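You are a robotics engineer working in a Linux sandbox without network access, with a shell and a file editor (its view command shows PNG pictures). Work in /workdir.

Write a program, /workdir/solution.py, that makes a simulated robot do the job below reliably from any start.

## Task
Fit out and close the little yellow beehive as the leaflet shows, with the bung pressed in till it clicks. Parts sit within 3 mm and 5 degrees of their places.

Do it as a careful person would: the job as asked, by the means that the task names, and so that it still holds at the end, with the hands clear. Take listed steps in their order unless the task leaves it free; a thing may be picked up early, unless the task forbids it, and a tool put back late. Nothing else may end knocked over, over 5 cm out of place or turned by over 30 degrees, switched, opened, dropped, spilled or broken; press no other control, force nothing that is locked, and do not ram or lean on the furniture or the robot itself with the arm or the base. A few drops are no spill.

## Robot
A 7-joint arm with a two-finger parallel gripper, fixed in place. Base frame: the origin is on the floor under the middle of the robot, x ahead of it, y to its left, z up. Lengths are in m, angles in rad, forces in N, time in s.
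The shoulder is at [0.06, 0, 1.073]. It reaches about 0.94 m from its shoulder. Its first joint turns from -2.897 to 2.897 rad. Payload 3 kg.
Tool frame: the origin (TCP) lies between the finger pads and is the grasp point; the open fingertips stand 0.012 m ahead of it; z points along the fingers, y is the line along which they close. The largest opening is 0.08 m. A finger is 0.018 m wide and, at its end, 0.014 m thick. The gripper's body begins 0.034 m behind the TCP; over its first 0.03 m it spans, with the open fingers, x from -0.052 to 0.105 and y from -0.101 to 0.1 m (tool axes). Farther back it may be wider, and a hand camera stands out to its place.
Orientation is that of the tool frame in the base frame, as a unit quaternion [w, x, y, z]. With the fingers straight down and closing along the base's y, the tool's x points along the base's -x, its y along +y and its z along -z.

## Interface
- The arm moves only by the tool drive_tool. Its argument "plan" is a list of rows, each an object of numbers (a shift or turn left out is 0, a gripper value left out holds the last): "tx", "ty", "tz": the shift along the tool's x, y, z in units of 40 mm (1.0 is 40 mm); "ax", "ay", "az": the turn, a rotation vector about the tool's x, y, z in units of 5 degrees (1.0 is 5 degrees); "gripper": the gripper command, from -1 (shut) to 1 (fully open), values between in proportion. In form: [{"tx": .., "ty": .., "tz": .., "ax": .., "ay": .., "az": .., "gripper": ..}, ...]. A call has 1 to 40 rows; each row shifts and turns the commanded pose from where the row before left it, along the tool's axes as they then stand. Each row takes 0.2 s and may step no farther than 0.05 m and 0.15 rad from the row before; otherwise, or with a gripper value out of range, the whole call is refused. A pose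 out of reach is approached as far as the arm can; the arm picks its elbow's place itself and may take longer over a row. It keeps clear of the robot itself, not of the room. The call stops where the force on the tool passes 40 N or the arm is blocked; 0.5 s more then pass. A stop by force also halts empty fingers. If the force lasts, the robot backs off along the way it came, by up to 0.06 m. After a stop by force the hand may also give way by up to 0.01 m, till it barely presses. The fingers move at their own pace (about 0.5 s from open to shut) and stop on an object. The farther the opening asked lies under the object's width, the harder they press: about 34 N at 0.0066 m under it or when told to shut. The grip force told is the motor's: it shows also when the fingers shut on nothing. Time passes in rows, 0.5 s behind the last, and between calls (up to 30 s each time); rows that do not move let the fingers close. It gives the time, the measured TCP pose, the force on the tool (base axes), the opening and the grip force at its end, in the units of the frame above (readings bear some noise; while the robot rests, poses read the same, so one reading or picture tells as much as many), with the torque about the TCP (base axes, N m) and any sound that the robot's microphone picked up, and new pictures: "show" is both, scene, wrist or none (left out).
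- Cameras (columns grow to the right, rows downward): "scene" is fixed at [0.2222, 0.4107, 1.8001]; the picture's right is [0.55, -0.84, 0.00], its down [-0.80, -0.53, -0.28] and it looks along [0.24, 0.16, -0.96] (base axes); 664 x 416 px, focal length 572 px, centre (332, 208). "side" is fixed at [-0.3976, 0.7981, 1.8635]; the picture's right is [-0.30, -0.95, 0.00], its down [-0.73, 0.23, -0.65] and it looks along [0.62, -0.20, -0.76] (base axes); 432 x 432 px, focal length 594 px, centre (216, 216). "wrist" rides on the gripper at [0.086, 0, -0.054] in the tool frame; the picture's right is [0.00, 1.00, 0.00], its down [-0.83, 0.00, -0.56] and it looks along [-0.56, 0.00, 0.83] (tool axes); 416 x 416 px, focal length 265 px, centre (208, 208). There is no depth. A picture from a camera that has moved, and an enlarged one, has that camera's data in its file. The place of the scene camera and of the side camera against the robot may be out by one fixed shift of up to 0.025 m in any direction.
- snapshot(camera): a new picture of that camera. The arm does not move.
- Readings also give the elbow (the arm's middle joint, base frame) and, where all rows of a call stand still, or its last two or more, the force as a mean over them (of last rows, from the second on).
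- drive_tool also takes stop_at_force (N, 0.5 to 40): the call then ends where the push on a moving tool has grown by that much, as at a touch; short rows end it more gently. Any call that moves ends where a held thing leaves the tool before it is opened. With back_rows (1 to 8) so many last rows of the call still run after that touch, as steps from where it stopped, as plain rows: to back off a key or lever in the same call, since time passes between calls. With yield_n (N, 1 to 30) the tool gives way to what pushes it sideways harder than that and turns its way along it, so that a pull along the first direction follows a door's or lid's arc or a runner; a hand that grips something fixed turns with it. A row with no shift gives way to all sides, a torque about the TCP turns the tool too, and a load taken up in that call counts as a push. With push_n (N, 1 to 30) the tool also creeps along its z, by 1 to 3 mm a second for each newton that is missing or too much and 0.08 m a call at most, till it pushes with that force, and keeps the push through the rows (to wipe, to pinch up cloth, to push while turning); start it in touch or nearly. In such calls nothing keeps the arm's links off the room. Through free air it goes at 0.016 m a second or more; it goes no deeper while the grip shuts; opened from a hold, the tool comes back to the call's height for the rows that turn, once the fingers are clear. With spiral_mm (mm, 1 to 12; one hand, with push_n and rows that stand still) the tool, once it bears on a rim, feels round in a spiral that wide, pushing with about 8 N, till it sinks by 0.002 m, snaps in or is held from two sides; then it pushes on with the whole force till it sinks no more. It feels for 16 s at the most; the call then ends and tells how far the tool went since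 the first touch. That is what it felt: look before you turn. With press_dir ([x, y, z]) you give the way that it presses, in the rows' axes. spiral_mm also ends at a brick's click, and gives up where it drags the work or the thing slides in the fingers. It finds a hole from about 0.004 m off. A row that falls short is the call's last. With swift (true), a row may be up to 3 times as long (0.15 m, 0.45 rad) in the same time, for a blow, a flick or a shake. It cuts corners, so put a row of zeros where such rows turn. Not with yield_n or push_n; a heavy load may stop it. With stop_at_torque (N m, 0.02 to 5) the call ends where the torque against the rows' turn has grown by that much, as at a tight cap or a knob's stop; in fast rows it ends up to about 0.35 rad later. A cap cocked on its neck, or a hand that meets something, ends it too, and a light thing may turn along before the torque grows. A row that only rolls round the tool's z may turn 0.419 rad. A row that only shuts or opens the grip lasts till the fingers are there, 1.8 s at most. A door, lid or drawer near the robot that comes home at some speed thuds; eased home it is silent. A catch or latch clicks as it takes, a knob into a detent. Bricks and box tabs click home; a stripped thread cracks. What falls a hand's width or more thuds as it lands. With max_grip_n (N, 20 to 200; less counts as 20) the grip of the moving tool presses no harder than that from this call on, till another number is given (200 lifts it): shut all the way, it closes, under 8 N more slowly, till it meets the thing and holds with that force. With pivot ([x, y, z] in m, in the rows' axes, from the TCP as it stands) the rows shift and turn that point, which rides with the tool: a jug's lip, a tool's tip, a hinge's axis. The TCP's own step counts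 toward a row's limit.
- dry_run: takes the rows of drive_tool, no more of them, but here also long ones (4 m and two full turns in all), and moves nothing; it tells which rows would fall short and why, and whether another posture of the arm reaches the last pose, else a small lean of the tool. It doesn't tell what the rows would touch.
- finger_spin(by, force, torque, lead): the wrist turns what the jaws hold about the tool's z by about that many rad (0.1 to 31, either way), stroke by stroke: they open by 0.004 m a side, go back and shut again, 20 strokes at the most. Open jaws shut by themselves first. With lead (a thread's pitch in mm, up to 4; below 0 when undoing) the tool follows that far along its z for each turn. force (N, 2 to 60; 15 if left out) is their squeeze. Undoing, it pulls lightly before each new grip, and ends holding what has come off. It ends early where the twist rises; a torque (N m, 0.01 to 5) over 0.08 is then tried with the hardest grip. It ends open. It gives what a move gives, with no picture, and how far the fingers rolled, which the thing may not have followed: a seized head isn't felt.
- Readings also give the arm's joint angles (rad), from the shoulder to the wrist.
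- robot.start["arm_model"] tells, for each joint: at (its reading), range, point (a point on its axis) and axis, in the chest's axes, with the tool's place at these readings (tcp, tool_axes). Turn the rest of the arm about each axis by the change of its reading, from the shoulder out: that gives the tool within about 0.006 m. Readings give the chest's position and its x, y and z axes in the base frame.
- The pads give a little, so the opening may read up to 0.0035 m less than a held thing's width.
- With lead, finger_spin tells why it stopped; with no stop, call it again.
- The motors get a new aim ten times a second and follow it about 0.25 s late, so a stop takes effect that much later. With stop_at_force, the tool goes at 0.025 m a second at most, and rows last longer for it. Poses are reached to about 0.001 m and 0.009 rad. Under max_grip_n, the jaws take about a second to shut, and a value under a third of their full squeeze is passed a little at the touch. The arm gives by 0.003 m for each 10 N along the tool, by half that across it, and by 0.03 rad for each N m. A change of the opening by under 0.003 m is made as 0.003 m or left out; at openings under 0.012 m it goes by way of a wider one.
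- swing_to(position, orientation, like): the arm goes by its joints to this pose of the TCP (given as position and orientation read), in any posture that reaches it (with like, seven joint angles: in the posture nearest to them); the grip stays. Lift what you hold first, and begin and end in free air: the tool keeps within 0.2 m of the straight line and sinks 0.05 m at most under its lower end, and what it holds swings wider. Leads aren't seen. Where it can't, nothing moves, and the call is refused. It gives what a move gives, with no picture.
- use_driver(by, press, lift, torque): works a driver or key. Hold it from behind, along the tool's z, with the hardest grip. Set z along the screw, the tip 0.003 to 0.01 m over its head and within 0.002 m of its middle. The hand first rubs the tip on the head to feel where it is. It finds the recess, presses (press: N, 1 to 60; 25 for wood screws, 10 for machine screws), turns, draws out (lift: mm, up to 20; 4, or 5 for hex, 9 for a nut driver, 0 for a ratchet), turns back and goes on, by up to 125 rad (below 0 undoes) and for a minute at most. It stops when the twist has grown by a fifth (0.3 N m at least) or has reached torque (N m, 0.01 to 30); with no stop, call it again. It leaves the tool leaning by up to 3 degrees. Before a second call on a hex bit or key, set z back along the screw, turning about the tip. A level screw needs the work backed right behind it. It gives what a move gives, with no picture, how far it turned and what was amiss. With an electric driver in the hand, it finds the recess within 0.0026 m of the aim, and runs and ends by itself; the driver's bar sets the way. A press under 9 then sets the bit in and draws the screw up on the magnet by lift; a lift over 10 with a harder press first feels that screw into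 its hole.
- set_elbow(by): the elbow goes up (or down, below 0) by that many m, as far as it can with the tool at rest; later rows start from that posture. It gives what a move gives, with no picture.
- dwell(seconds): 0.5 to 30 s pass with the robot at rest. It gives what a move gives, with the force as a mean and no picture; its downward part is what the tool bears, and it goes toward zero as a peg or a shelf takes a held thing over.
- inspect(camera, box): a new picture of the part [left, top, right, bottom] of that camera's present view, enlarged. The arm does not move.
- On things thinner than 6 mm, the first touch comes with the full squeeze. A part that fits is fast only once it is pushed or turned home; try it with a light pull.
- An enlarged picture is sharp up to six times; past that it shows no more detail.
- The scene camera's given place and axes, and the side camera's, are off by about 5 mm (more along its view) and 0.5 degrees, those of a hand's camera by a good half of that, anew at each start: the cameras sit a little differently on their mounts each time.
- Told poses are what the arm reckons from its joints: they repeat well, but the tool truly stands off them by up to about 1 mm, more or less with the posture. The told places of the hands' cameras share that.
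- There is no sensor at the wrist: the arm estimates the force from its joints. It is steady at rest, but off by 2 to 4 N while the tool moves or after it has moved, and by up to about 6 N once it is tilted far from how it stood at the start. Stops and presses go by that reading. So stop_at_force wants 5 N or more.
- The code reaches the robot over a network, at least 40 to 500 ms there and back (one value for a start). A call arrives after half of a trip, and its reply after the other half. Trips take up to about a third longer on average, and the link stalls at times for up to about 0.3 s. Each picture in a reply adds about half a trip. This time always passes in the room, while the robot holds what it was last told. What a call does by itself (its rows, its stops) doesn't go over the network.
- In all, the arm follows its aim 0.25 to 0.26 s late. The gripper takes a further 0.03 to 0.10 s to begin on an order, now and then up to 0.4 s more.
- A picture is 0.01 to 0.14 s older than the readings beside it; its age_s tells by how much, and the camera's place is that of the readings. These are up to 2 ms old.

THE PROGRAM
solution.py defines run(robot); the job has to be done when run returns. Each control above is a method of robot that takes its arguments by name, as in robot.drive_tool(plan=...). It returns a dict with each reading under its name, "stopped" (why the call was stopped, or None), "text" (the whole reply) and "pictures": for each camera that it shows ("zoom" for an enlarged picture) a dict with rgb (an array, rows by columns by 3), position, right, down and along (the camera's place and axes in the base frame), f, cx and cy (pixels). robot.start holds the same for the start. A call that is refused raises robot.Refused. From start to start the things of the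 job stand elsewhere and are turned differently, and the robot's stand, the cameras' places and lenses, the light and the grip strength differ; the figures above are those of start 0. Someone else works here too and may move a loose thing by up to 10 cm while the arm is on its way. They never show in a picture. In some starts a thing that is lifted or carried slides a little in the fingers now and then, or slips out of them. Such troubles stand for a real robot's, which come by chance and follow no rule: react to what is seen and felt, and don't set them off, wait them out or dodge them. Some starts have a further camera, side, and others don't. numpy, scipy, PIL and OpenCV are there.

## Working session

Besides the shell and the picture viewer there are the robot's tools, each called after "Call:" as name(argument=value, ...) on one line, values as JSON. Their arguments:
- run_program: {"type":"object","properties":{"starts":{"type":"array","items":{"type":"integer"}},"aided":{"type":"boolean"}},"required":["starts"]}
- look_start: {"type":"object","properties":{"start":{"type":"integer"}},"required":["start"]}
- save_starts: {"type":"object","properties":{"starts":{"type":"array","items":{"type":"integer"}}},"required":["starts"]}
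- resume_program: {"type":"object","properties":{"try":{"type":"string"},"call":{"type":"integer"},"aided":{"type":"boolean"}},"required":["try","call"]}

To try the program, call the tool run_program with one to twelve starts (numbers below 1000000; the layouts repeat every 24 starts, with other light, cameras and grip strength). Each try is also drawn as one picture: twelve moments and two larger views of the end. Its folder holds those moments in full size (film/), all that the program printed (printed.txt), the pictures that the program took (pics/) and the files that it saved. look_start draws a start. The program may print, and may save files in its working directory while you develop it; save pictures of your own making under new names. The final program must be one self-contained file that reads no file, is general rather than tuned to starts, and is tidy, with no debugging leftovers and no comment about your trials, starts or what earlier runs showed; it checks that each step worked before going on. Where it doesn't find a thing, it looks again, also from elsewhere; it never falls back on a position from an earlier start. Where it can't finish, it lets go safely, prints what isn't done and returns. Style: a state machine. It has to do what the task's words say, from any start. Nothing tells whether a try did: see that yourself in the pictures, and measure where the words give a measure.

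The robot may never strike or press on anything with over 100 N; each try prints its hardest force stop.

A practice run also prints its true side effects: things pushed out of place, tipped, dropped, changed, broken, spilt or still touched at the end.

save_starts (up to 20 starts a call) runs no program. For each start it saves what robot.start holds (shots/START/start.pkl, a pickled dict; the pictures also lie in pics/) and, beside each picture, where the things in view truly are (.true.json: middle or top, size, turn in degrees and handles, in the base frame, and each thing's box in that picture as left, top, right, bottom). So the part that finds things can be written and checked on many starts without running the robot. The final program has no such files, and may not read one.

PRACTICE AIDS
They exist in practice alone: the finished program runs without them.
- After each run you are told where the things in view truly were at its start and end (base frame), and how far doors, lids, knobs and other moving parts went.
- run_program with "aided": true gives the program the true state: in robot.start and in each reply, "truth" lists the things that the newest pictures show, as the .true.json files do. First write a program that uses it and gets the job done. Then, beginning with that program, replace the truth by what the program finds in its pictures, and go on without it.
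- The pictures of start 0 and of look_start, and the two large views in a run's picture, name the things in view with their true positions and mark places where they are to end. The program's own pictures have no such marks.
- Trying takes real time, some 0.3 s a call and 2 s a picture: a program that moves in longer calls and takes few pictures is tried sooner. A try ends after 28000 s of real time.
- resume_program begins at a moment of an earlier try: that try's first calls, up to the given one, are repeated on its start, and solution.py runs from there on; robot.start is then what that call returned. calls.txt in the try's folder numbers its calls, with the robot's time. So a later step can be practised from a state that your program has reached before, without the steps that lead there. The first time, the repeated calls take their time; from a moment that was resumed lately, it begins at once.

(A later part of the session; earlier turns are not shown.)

View /tmp/a.png

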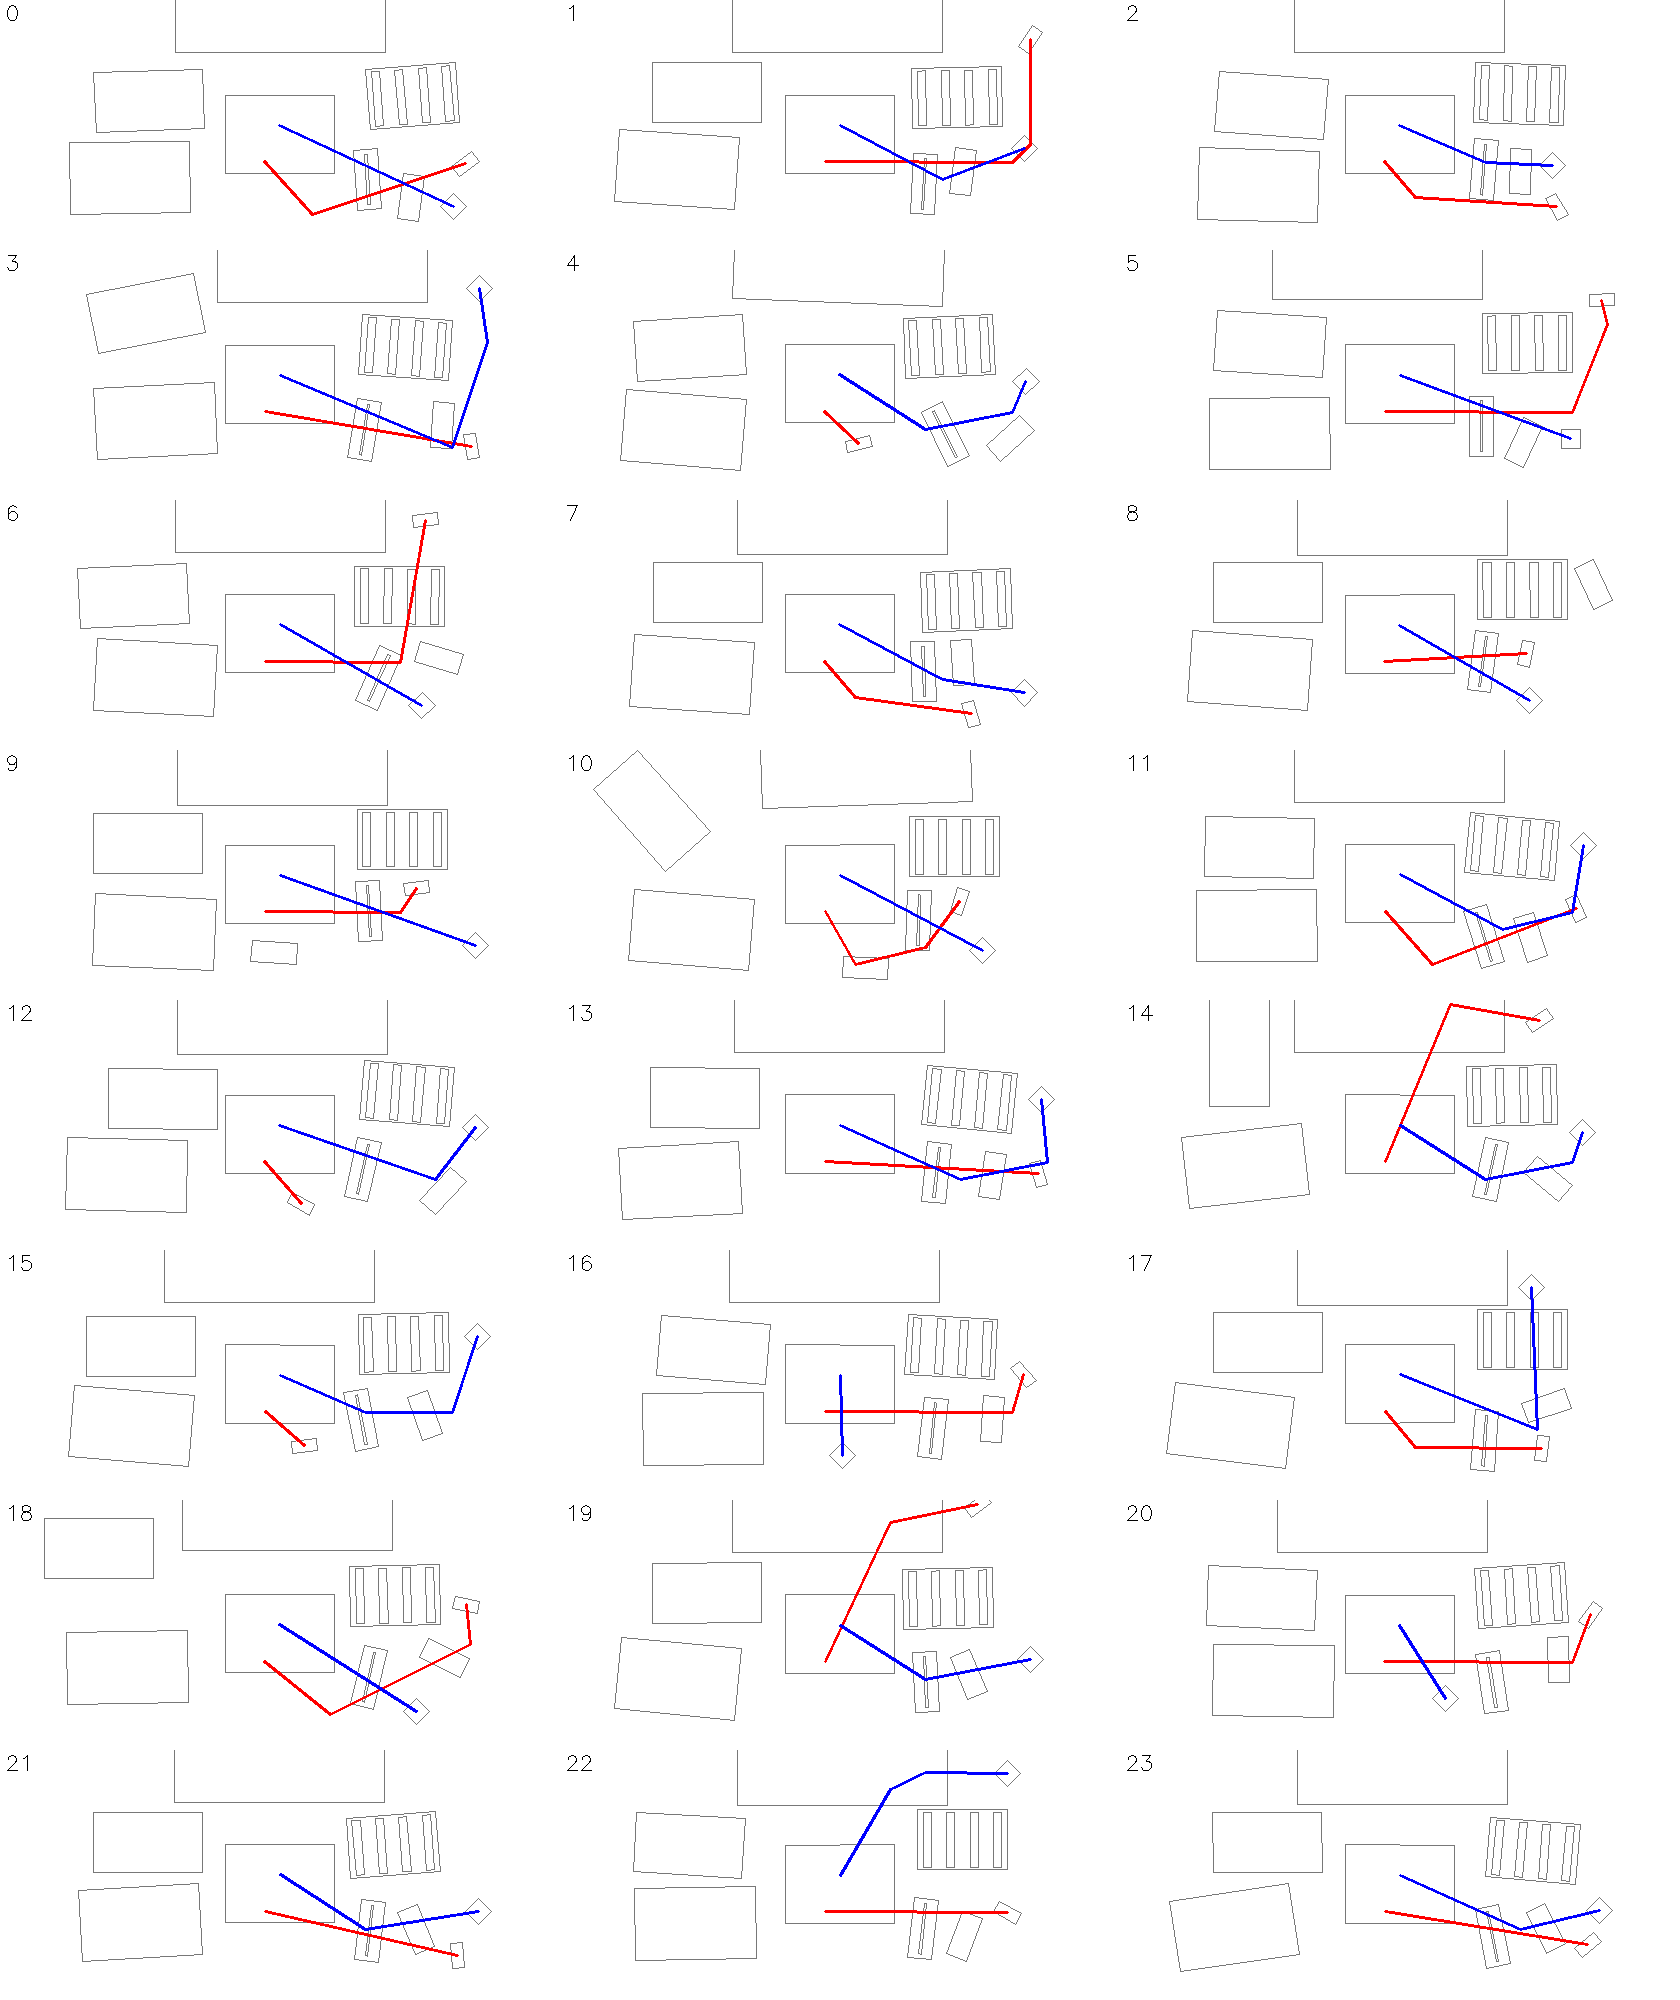

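```bash
cd /workdir && grep -n "def detour" -A75 src/50_bench.py | head -140; grep -n "def inset" -A14 src/50_bench.py; cat /tmp/x.py
```

```text
179:    def detour(self, A, B):
180-        """Up to two stops between two poses of the tool that keep a small part over the open table.
181-
182-        Should it fall, it then falls neither far nor into a nook that the hand can't get into.
183-        """
184-        grid = apply(self.table.pose, [(x, y, 0) for x, y in itertools.product(np.arange(-0.6, 0.6, 0.035), repeat=2)])
185-        spots = np.vstack([A[:3, 3], B[:3, 3], grid[self.inset(grid) > 0]]) * [1, 1, 0] + [0, 0, self.floor]
186-        legs, lengths = np.linspace(spots[:, None], spots, 12), np.linalg.norm(spots[:, None] - spots, axis=2)
187-        risks = np.interp(self.inset(legs), (0, 0.05), (3, 1))
188-        for thing, weight in ((self.hive, 4), (self.rack, 8), (self.leaflet, 8)):
189-            if thing.pose is not None:
190-                near = distance(legs.reshape(-1, 3), thing.pose, np.array([[thing.shape.low, thing.shape.high]]))
191-                risks += np.interp(near, (0.02, 0.07), (weight, 0)).reshape(risks.shape)
192-        costs = risks.mean(0) * lengths + 0.1 * (lengths > 0)
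193-        route = np.unravel_index((costs[0, :, None] + costs + costs[1]).argmin(), costs.shape)
194-        reach, stops = self.arm.reach, []
195-        for spot in spots[[k for k in dict.fromkeys(route) if k > 1]]:
196-            T = min(reach.crossing(A, B, 9 * MM), key=lambda T: np.linalg.norm((T[:3, 3] - spot)[:2]))
197-            stops.append(upright(spot, reach.bearing(spot) - reach.bearing(T[:3, 3])) @ pose(T[:3, :3], (0, 0, 0)))
198-        return stops
199-
200-    def travel(self, *stops, load=None):
201-        """Go up, across by way of the stops and down to the last of them.
202-
203-        `load` is (pose in the tool's frame, boxes) of a held part, which goes slowly and no higher than it has to
204-        in order to clear everything even if it slides down in the fingers.
205-        """
206-        arm, obstacles = self.arm, self.obstacles()
207-        arm.unwind()
208-        bodies = [(np.eye(4), np.vstack([HAND, fingers(arm.width)]), 0)] + ([(*load, 9 * MM)] if load else [])
209-        margin, step = (12 * MM, 9 * MM) if load else (20 * MM, 25 * MM)
210-        level = min(arm.aim[2, 3], stops[-1][2, 3]) if load else self.floor + HEADROOM + FINGER_TIP
211-        way = [raised(arm.aim, level - arm.aim[2, 3])]
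212-        for stop in stops:
213-            way += arm.reach.crossing(way[-1], raised(stop, level - stop[2, 3]), step)
214-
215-        def least_rise(tool):
216-            for rise in np.arange(0, 0.3, 6 * MM):
217-                there = arm.reach.drawn_in(raised(tool, rise), 0)
218-                if all(obstacles.clearance(raised(there @ T, -sag), boxes) > margin for T, boxes, sag in bodies):
219-                    forearm, elbow = arm.reach.room(there, obstacles)
220-                    if forearm > 0.07 and elbow > 0.105:
221-                        return rise
222-            return rise
223-
224-        rises = ndimage.maximum_filter1d([least_rise(tool) for tool in way], 3)
225-        rises[[0, -1]] = np.maximum(rises[[0, -1]], [arm.aim[2, 3] - level, stops[-1][2, 3] - level])
226-        rises = np.minimum(np.maximum.accumulate(rises), np.maximum.accumulate(rises[::-1])[::-1])
227-        rows = np.arange(len(way))
228-        rises = (rises - step * np.abs(rows[:, None] - rows)).max(1)
229-        way = [arm.reach.drawn_in(raised(tool, rise), 0) for tool, rise in zip(way, rises)]
230-        dbg('travel', len(way), np.round((level + rises[[0, len(way) // 2, -1]] - self.floor) / MM))
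231-        arm.move(way[0], step)
232-        arm.fly(way[1:])
233-        arm.lift_elbow()
234-        arm.move(stops[-1], step)
235-
236-    def viewpoints(self, part, T, base):
237-        """Poses of the tool that show a part at T and its base well, the best first, each from another side."""
238-        arm, shape, obstacles, options = self.arm, part.shape, self.obstacles(), []
239-        for swing in np.arange(-180, 180, 30) * DEG:
240-            poses = []
241-            for tilt in np.array([-10, 5, 20]) * DEG:
242-                tool = arm.view_pose(apply(T, shape.middle), yaw_of(arm.aim) + swing, tilt, 0.17 + shape.radius)
243-                tool = arm.reach.drawn_in(raised(tool, max(self.floor + HEADROOM + 0.02 - tool[2, 3], 0)))
244-                arm.lens.camera = arm.camera_at(tool)
245-                outline = Outline(shape, T, arm.lens, [*self.around(part, True), (tool, fingers(WIDE_OPEN))])
246-                spin = abs(arm.reach.posture(tool)[2] - arm.reach.posture(arm.aim)[2])
247-                effort = spin + self.strain(tool, WIDE_OPEN, obstacles)
248-                cost = 0.1 * effort - outline.share_seen - 2 * outline.telling()
249-                if base is self.hive:
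250-                    cost -= 3 * min(Outline(HIVE, base.pose, arm.lens, [(T, shape.hull)]).share_seen, 0.3)
251-                poses.append((cost, tool))
252-            options.append(min(poses, key=first))
253-        chosen = []
254-        for cost, tool in sorted(options, key=first):
79:    def inset(self, points):
80-        """How far each point lies within the outline in which the table is known to be."""
81-        level = apply(inverse(self.table.pose), points)[..., :2]
82-        return -(level @ self.extent[:, :2].T + self.extent[:, 2]).max(-1)
83-
84-    # Finding
85-
86-    def find(self, thing, views, middle, radius):
87-        """Look for an upright thing within `radius` of `middle`. If it has moved far, so has what it rests on.
88-
89-        A thing seen for the first time has its x pointing away from the hive, which puts the nearest frame first.
90-        """
91-        shape, was, root = thing.shape, thing.pose, thing.root
92-        others, floor = self.around(root, apart=True), self.floor if root is thing else was[2, 3]
93-        spans = spans_for(shape, (18, 18, 0, 0, 0, 45) if shape is FEEDER else (10, 10, 0, 0, 0, 10))
from t_mix import *
ims=[]
for n in range(24):
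    b=Bench(Arm(R)); b.table.pose=L[n][0]
    for t in b.things: t.place=L[n][1][t.name]
    b.leaflet.place=L[n][1]['leaflet']; b.note_extent(); st=leaflet_steps(b)
    im=np.full((250,560,3),255,np.uint8)
    px=lambda p:tuple(np.int32(apply(inverse(b.table.pose),p)[:2]*[500,-500]+[280,125]).tolist())
    for t in b.things:
        c=t.shape.corners(t.pose); h=cv2.convexHull(np.array([px(p) for p in c])); cv2.polylines(im,[h],True,(120,120,120))
    for part,goal,col in ((b.block,st[6].goal,(255,0,0)),(b.bung,b.hive.pose,(0,0,255))):
        t0=time.time()
        A,B=(hand_pose(T[:3,3]+[0,0,0.1],b.arm.reach.bearing(T[:3,3]),0) for T in (part.pose,goal))
        P=[A,*b.detour(A,B),B]; cv2.polylines(im,[np.array([px(T[:3,3]) for T in P])],False,col,2)
    cv2.putText(im,str(n),(5,20),0,0.7,(0,0,0)); ims.append(im)
print(time.time()-t0)
cv2.imwrite('/tmp/a.png',np.vstack([np.hstack(ims[k:k+3]) for k in range(0,24,3)])[...,::-1])
```

```bash
cd /workdir && ls src && wc -l src/* && grep -n "def carry" -A50 src/60_steps.py
```

```text
00_header.py
10_geometry.py
20_shapes.py
30_vision.py
35_lost.py
40_arm.py
50_bench.py
60_steps.py
70_machine.py
    22 src/00_header.py
   163 src/10_geometry.py
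   152 src/20_shapes.py
   345 src/30_vision.py
   264 src/35_lost.py
   272 src/40_arm.py
   264 src/50_bench.py
   374 src/60_steps.py
   593 src/70_machine.py
  2449 total
```

```bash
cd /workdir && cat src/00_header.py src/10_geometry.py src/20_shapes.py
```

```text
"""Fit out and close the little yellow beehive.

The leaflet's order is: queen excluder, feeder, four comb frames, entrance block, crown board, bung, roof.
Each thing is found by its colour and measured by fitting a box model's edges to the hand camera's pictures.
The state machine in `Job` takes each part, feels it down onto its seat and looks at it there before going on.
A part that has been moved, has slid or has slipped out is found again and taken anew.
"""

import itertools
from collections import Counter
from contextlib import contextmanager, suppress
from dataclasses import dataclass, replace
from enum import Enum
from functools import lru_cache

import cv2
import numpy as np
from scipy import fft, ndimage
from scipy.optimize import least_squares
from scipy.spatial import ConvexHull
from scipy.spatial.transform import Rotation

MM = 1e-3
DEG = np.pi / 180


# ----------------------------------------------------------------------------
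# Poses (4 x 4 matrices) and boxes ([low corner, high corner])
# ----------------------------------------------------------------------------

def first(pair):
    return pair[0]


def second(pair):
    return pair[1]


def pose(rotation=None, position=(0, 0, 0)):
    T = np.eye(4)
    if rotation is not None:
        T[:3, :3] = rotation
    T[:3, 3] = position
    return T


def shift(x=0.0, y=0.0, z=0.0):
    return pose(None, (x, y, z))


def turn(x=0.0, y=0.0, z=0.0):
    return pose(Rotation.from_rotvec([x, y, z]).as_matrix())


def upright(position, yaw):
    return shift(*position) @ turn(z=yaw)


def inverse(T):
    return np.linalg.inv(T)


def apply(T, points):
    return np.asarray(points) @ T[:3, :3].T + T[:3, 3]


def yaw_of(T):
    return np.arctan2(T[1, 0], T[0, 0])


def lean_of(T):
    return np.arccos(np.clip(T[2, 2], -1, 1))


def unit(vector):
    return vector / np.linalg.norm(vector)


def rotvec(R):
    return Rotation.from_matrix(R).as_rotvec()


def wrap(angle, period=2 * np.pi):
    return (angle + period / 2) % period - period / 2


def at_mm(*place):
    return shift(*np.array(place) * MM)


def nudged(T, axes, change):
    """T after a shift and a turn (six numbers) along and about the frame `axes`."""
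    return axes @ shift(*change[:3]) @ turn(*change[3:]) @ inverse(axes) @ T


def offset(T, reference):
    """Shift and turn (six numbers) of T in the frame `reference`."""
    relative = inverse(reference) @ T
    return np.r_[relative[:3, 3], rotvec(relative[:3, :3])]


def angle_between(A, B):
    return np.linalg.norm(offset(A, B)[3:])


def between(A, B, share):
    """The pose that share of the way from A to B."""
    rotation = turn(*share * rotvec(A[:3, :3].T @ B[:3, :3]))[:3, :3]
    return pose(A[:3, :3] @ rotation, A[:3, 3] + share * (B[:3, 3] - A[:3, 3]))


def raised(T, by):
    return shift(z=by) @ T


def plumb(T):
    """The frame T turned about its y till its z points as straight down as it can; as it is if its y is steep."""
    across = T[:3, 1]
    down = unit(across[2] * across - [0, 0, 1]) if abs(across[2]) < 0.7 else T[:3, 2]
    return pose(np.c_[np.cross(across, down), across, down], T[:3, 3])


def boxes_mm(*spans):
    """Boxes from rows of (x0, x1, y0, y1, z0, z1) in mm."""
    spans = np.sort(np.array(spans, float).reshape(-1, 3, 2), axis=2)
    return spans.transpose(0, 2, 1) * MM


def entering(starts, rays, boxes):
    """After how many of its lengths each ray meets the first of the boxes (infinite if it meets none)."""
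    rays = np.where(np.abs(rays) < 1e-9, 1e-9, rays)[..., None, :]
    low = (boxes[:, 0] + 2e-5 - starts[..., None, :]) / rays
    high = (boxes[:, 1] - 2e-5 - starts[..., None, :]) / rays
    enter, leave = np.minimum(low, high).max(-1), np.maximum(low, high).min(-1)
    return np.where((enter < leave) & (leave > 0), enter, np.inf).min(-1)


def cast(starts, rays, solids):
    """The same for a list of (pose, boxes)."""
    return np.min([entering(apply(inverse(T), starts), rays @ T[:3, :3], boxes) for T, boxes in solids], axis=0)


def hidden(points, eye, boxes):
    """Which points have one of the boxes between them and the eye."""
    return entering(points, eye - points, boxes) < 1


def lowest(T, boxes):
    middles, halves = apply(T, boxes.mean(1)), (boxes[:, 1] - boxes[:, 0]) / 2
    return (middles[:, 2] - halves @ np.abs(T[2, :3])).min()


class Obstacles:
    """A list of (pose, boxes), laid out for measuring the room that is left beside them."""

    def __init__(self, solids):
        self.axes = np.concatenate([np.tile(T[:3, :3].T, (len(boxes), 1, 1)) for T, boxes in solids])
        self.middles = np.concatenate([apply(T, boxes.mean(1)) for T, boxes in solids])
        self.halves = np.concatenate([boxes[:, 1] - boxes[:, 0] for _, boxes in solids]) / 2

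    def clearance(self, T, boxes):
        """The least distance of boxes at T from them, by separating axes (below 0: they overlap)."""
        theirs, middles = self.axes @ T[:3, :3], (self.middles - T[:3, 3]) @ T[:3, :3]
        ours = np.broadcast_to(np.eye(3), theirs.shape)
        axes = np.hstack([ours, theirs, np.cross(ours[:, :, None], theirs[:, None]).reshape(-1, 9, 3)])
        length = np.linalg.norm(axes, axis=2, keepdims=True)
        axes = np.where(length > 1e-3, axes / np.maximum(length, 1e-3), (1, 0, 0))
        apart = (np.abs(axes @ boxes.mean(1).T - axes @ middles[..., None])
                 - np.abs(axes) @ (boxes[:, 1] - boxes[:, 0]).T / 2
                 - np.abs(axes @ theirs.transpose(0, 2, 1)) @ self.halves[..., None])
        return apart.max(1).min()

    def distance(self, points):
        """The least distance of the points from them."""
        local = (points - self.middles[:, None]) @ self.axes.transpose(0, 2, 1)
        return np.linalg.norm(np.maximum(np.abs(local) - self.halves[:, None], 0), axis=2).min()


def distance(points, T, boxes):
    """Distance of each point from a set of boxes."""
    local = apply(inverse(T), points)[:, None]
    outside = np.maximum(np.maximum(boxes[None, :, 0] - local, local - boxes[None, :, 1]), 0)
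    return np.linalg.norm(outside, axis=2).min(1)


# ----------------------------------------------------------------------------
# The kit. Each shape has its origin under its middle, z up; measures are in mm.
# ----------------------------------------------------------------------------

class Shape:
    """A body made of boxes, with points along its edges and the coloured face it is found by.

    rings: round edges as (radius, height). face: a level face as (colour, height, outline),
    the outline being a radius or a list of (x0, x1, y0, y1). hull: its boxes for collisions.
    blind: boxes that hide edges and have none. step, least: the spacing and the least number of an edge's points.
    symmetry: how often it looks alike in a full turn. reversible: whether it looks alike upside down.
    """

    def __init__(self, spans, face=None, rings=(), hull=None, blind=(), step=3.0, least=1,
                 symmetry=2, reversible=False):
        self.boxes = boxes_mm(*spans, *blind)
        self.hull = self.boxes if hull is None else boxes_mm(*hull)
        self.face, self.symmetry, self.reversible = face, symmetry, reversible
        self.low, self.high = self.hull[:, 0].min(0), self.hull[:, 1].max(0)
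        self.middle = (self.low + self.high) / 2
        self.radius = np.linalg.norm(self.high - self.low) / 2
        edges = list(self._box_edges(boxes_mm(*spans), step * MM, least))
        for radius, height in rings:
            angle = np.arange(0, 2 * np.pi, step / 2 / radius)
            c, s, zero = np.cos(angle), np.sin(angle), np.zeros_like(angle)
            level = np.c_[zero, zero, zero + (1 if height == max(h for _, h in rings) else -1)]
            edges.append((np.c_[radius * c, radius * s, zero + height] * MM, np.c_[-s, c, zero],
                          np.stack([level, np.c_[c, s, zero]], axis=1)))
        self.points, self.tangents, self.faces = (np.concatenate(part) for part in zip(*edges))

    def corners(self, T, margin=0.0):
        return apply(T, list(itertools.product(*zip(self.low - margin, self.high + margin))))

    def alike(self, T):
        """The poses in which it looks as it does at T."""
        ways_up = [T, T @ shift(z=self.high[2]) @ turn(x=np.pi)] if self.reversible else [T]
        return [P @ turn(z=2 * np.pi * k / self.symmetry) for P in ways_up for k in range(self.symmetry)]

    def skin(self):
        """Points spread over its hull, each with its outward normal scaled by the area that it stands for."""
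        points, areas, axes = [], [], np.eye(3)
        for box, along, side in itertools.product(self.hull, range(3), (0, 1)):
            size = box[1] - box[0]
            counts = np.where(axes[along], 1, np.ceil(size * 5 / self.radius)).astype(int)
            shares = (np.indices(counts).reshape(3, -1).T + 0.5) / counts
            shares[:, along] = side
            points.append(box[0] + shares * size)
            area = (2 * side - 1) * axes[along] * size.prod() / size[along]
            areas.append(np.tile(area / len(shares), (len(shares), 1)))
        points, areas = np.vstack(points), np.vstack(areas)
        outside = distance(points + MM * np.sign(areas), np.eye(4), self.hull) > 0
        return points[outside], areas[outside]

    def _box_edges(self, boxes, step, least):
        """Points along the outer edges of the boxes, with their directions and the normals of their two faces."""
        axes = np.eye(3)
        for box, along, i, j in itertools.product(boxes, range(3), (0, 1), (0, 1)):
            u, v = (along + 1) % 3, (along + 2) % 3
            count = max(least, int((box[1, along] - box[0, along]) / step))
            share = np.outer((np.arange(count) + 0.5) / count, axes[along]) + i * axes[u] + j * axes[v]
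            points = box[0] + share * (box[1] - box[0])
            filled = 0
            for du, dv in itertools.product((-5e-5, 5e-5), repeat=2):
                probe = (points + du * axes[u] + dv * axes[v])[:, None]
                filled += ((probe > self.boxes[:, 0]) & (probe < self.boxes[:, 1])).all(2).any(1)
            keep = filled == 1
            faces = [(2 * i - 1) * axes[u], (2 * j - 1) * axes[v]]
            yield points[keep], np.tile(axes[along], (keep.sum(), 1)), np.tile(faces, (keep.sum(), 1, 1))


def nearest_turn(poses, T):
    return min(poses, key=lambda P: angle_between(P, T))


def strayed(shape, A, B):
    """How far the shape's corners move from one pose to the other."""
    return np.linalg.norm(shape.corners(A) - shape.corners(B), axis=1).max()


NOTCH_X = (-80, -46, -12, 22)       # frame notches along the hive
SLOT_X = 46                         # excluder slot
CRADLE = (-30, -73)                 # the entrance block's place on the landing board
RACK_X = (-70.5, -23.5, 23.5, 70.5)  # frame notches along the frame holder


def notched_walls(half_length, floor, notches, half_width):
    """The two long walls of the hive or the frame holder, with notches for the frames' lugs."""
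    cuts = sorted(x + side * half_width for x in notches for side in (-1, 1))
    ends = [-half_length] + cuts + [half_length]
    spans = []
    for s in (-1, 1):
        spans.append((-half_length, half_length, s * 56, s * 60, floor, 100))
        for k, (a, b) in enumerate(zip(ends, ends[1:])):
            spans.append((a, b, s * 48.2, s * 56, floor, 91 if k % 2 else 100))
    return spans


def hive_shape():
    walls = notched_walls(109, 10, NOTCH_X, 8.8)
    spans = [span for span in walls if not (span[0] > 0 and span[1] == 109)]
    x = CRADLE[0]
    for s in (-1, 1):
        spans += [(NOTCH_X[-1] + 8.8, SLOT_X - 3.2, s * 48.2, s * 56, 10, 100),
                  (SLOT_X - 3.2, SLOT_X + 3.2, s * 52, s * 56, 10, 100),
                  (SLOT_X + 3.2, 109, s * 48.2, s * 56, 10, 100),
                  (s * 97.3, s * 109, -48.2, 48.2, 10, 100),
                  (x + s * 26.2, x + s * 32.4, -89.6, -60, 10, 16)]
    spans += [(-109, 109, -60, 60, 0, 10), (x - 45, x + 45, -96, -60, 0, 10),
              (x - 26.2, x + 26.2, -89.6, -86, 10, 13)]
    rim = [(-109, 109, 48, 60), (-109, 109, -60, -48), (-109, -97, -60, 60), (97, 109, -60, 60)]
    floors = [(x - 45, x + 45, -96, -60, 0, 16), (-97, 97, -48, 48, 0, 10)]
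    return Shape(spans, ("yellow", 100, rim), hull=[(*wall, 0, 100) for wall in rim] + floors, symmetry=1)


def rack_shape(filled):
    """The frame holder with the top bars of the frames that hang at these places."""
    walls = [(-90, 90, 48, 60), (-90, 90, -60, -48)]
    bars = [(x - 8, x + 8, -55, 55) for x in filled]
    spans = notched_walls(90, 8, [x for x in RACK_X if x not in filled], 8.8) + [(-90, 90, -60, 60, 0, 8)]
    return Shape(spans + [(*bar, 91, 99) for bar in bars], ("pale", 100, walls + bars),
                 hull=[(*wall, 0, 100) for wall in walls] + [(-90, 90, -48, 48, 0, 8)],
                 blind=[(x - 6, x + 6, -44, 44, 15, 92) for x in filled])


HIVE = hive_shape()
EMPTY_STAND = Shape([(-24, 24, -60, 60, 0, 22)], ("pale", 22, [(-24, 24, -60, 60)]))
FULL_STAND = Shape([(-24, 24, -60, 60, 0, 22)], ("white", 93, [(-2, 2, -51, 51)]), hull=[(-24, 24, -60, 60, 0, 22)],
                   blind=[(-6, 6, -52, 52, 22, 93)])
EXCLUDER = Shape([(-2.25, 2.25, -50.8, 50.8, 0, 88)], ("white", 88, [(-2, 2, -51, 51)]),
                 step=5.0, least=14, reversible=True)
FEEDER = Shape([(-18.4, 18.4, -43.1, 43.1, 0, 3), (-17, 17, -5.95, 5.95, 3, 88),
                *[(s * 18.4, s * 20.3, -43.6, 43.6, 0, 66.3) for s in (-1, 1)],
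                *[(-18.9, 18.9, s * 43.1, s * 45, 0, 66.3) for s in (-1, 1)]],
               ("blue", 55, [(-21, 21, -45, 45)]), hull=[(-21, 21, -45.5, 45.5, 0, 67), (-18, 18, -6, 6, 67, 88)])
FRAME = Shape([(-8.1, 8.1, -54.9, 54.9, 76, 83.9), (-5.9, 5.9, -43.8, 43.8, 0, 76)],
              ("pale", 84, [(-8, 8, -55, 55)]), least=14)
BLOCK = Shape([(-24.6, -7.2, -11.6, 11.6, 0, 22), (7.2, 24.6, -11.6, 11.6, 0, 22), (-7.2, 7.2, -11.6, 11.6, 9, 22)],
              ("red", 18, [(-25, 25, -12, 12)]), hull=[(-25, 25, -12, 12, 0, 22)], step=1.5)
BOARD = Shape([(-109, 109, -60, 60, 0, 6), (-55.8, -42.4, -56, 56, 6, 20), (42.4, 55.8, -56, 56, 6, 20)],
              ("pale", 6, [(-109, 109, -60, 60)]), rings=[(13.5, 6.05)])
BUNG = Shape([], ("tan", 17, 18.5), rings=[(18.65, 17.5), (18.8, 7.3), (11.9, 1.2)], symmetry=24,
             hull=[(-18.5, 18.5, -9, 9, 0, 17.5), (-9, 9, -18.5, 18.5, 0, 17.5)],
             blind=[(-17, 17, -7, 7, 7.4, 17.4), (-7, 7, -17, 17, 7.4, 17.4), (-13, 13, -13, 13, 7.4, 17.4),
                    (-8, 8, -8, 8, 1.3, 7.4)])
ROOF = Shape([(-120.2, 120.2, -70.5, 70.5, 0, 36.5), (-49.2, 49.2, -9.8, 9.8, 36.5, 57)],
             ("white", 36, [(-120, 120, -71, 71)]),
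             hull=[(-120.5, 120.5, -71.5, 71.5, 0, 37), (-50, 50, -10, 10, 37, 57)])
TABLE = Shape([(-3000, 3000, -3000, 3000, -100, 0)], step=1000)
LEAFLET = Shape([(-210, 210, 0, 1, 0, 297)], step=6.0, symmetry=1)
LEAFLET_LEAN = turn(x=-27 * DEG)
```

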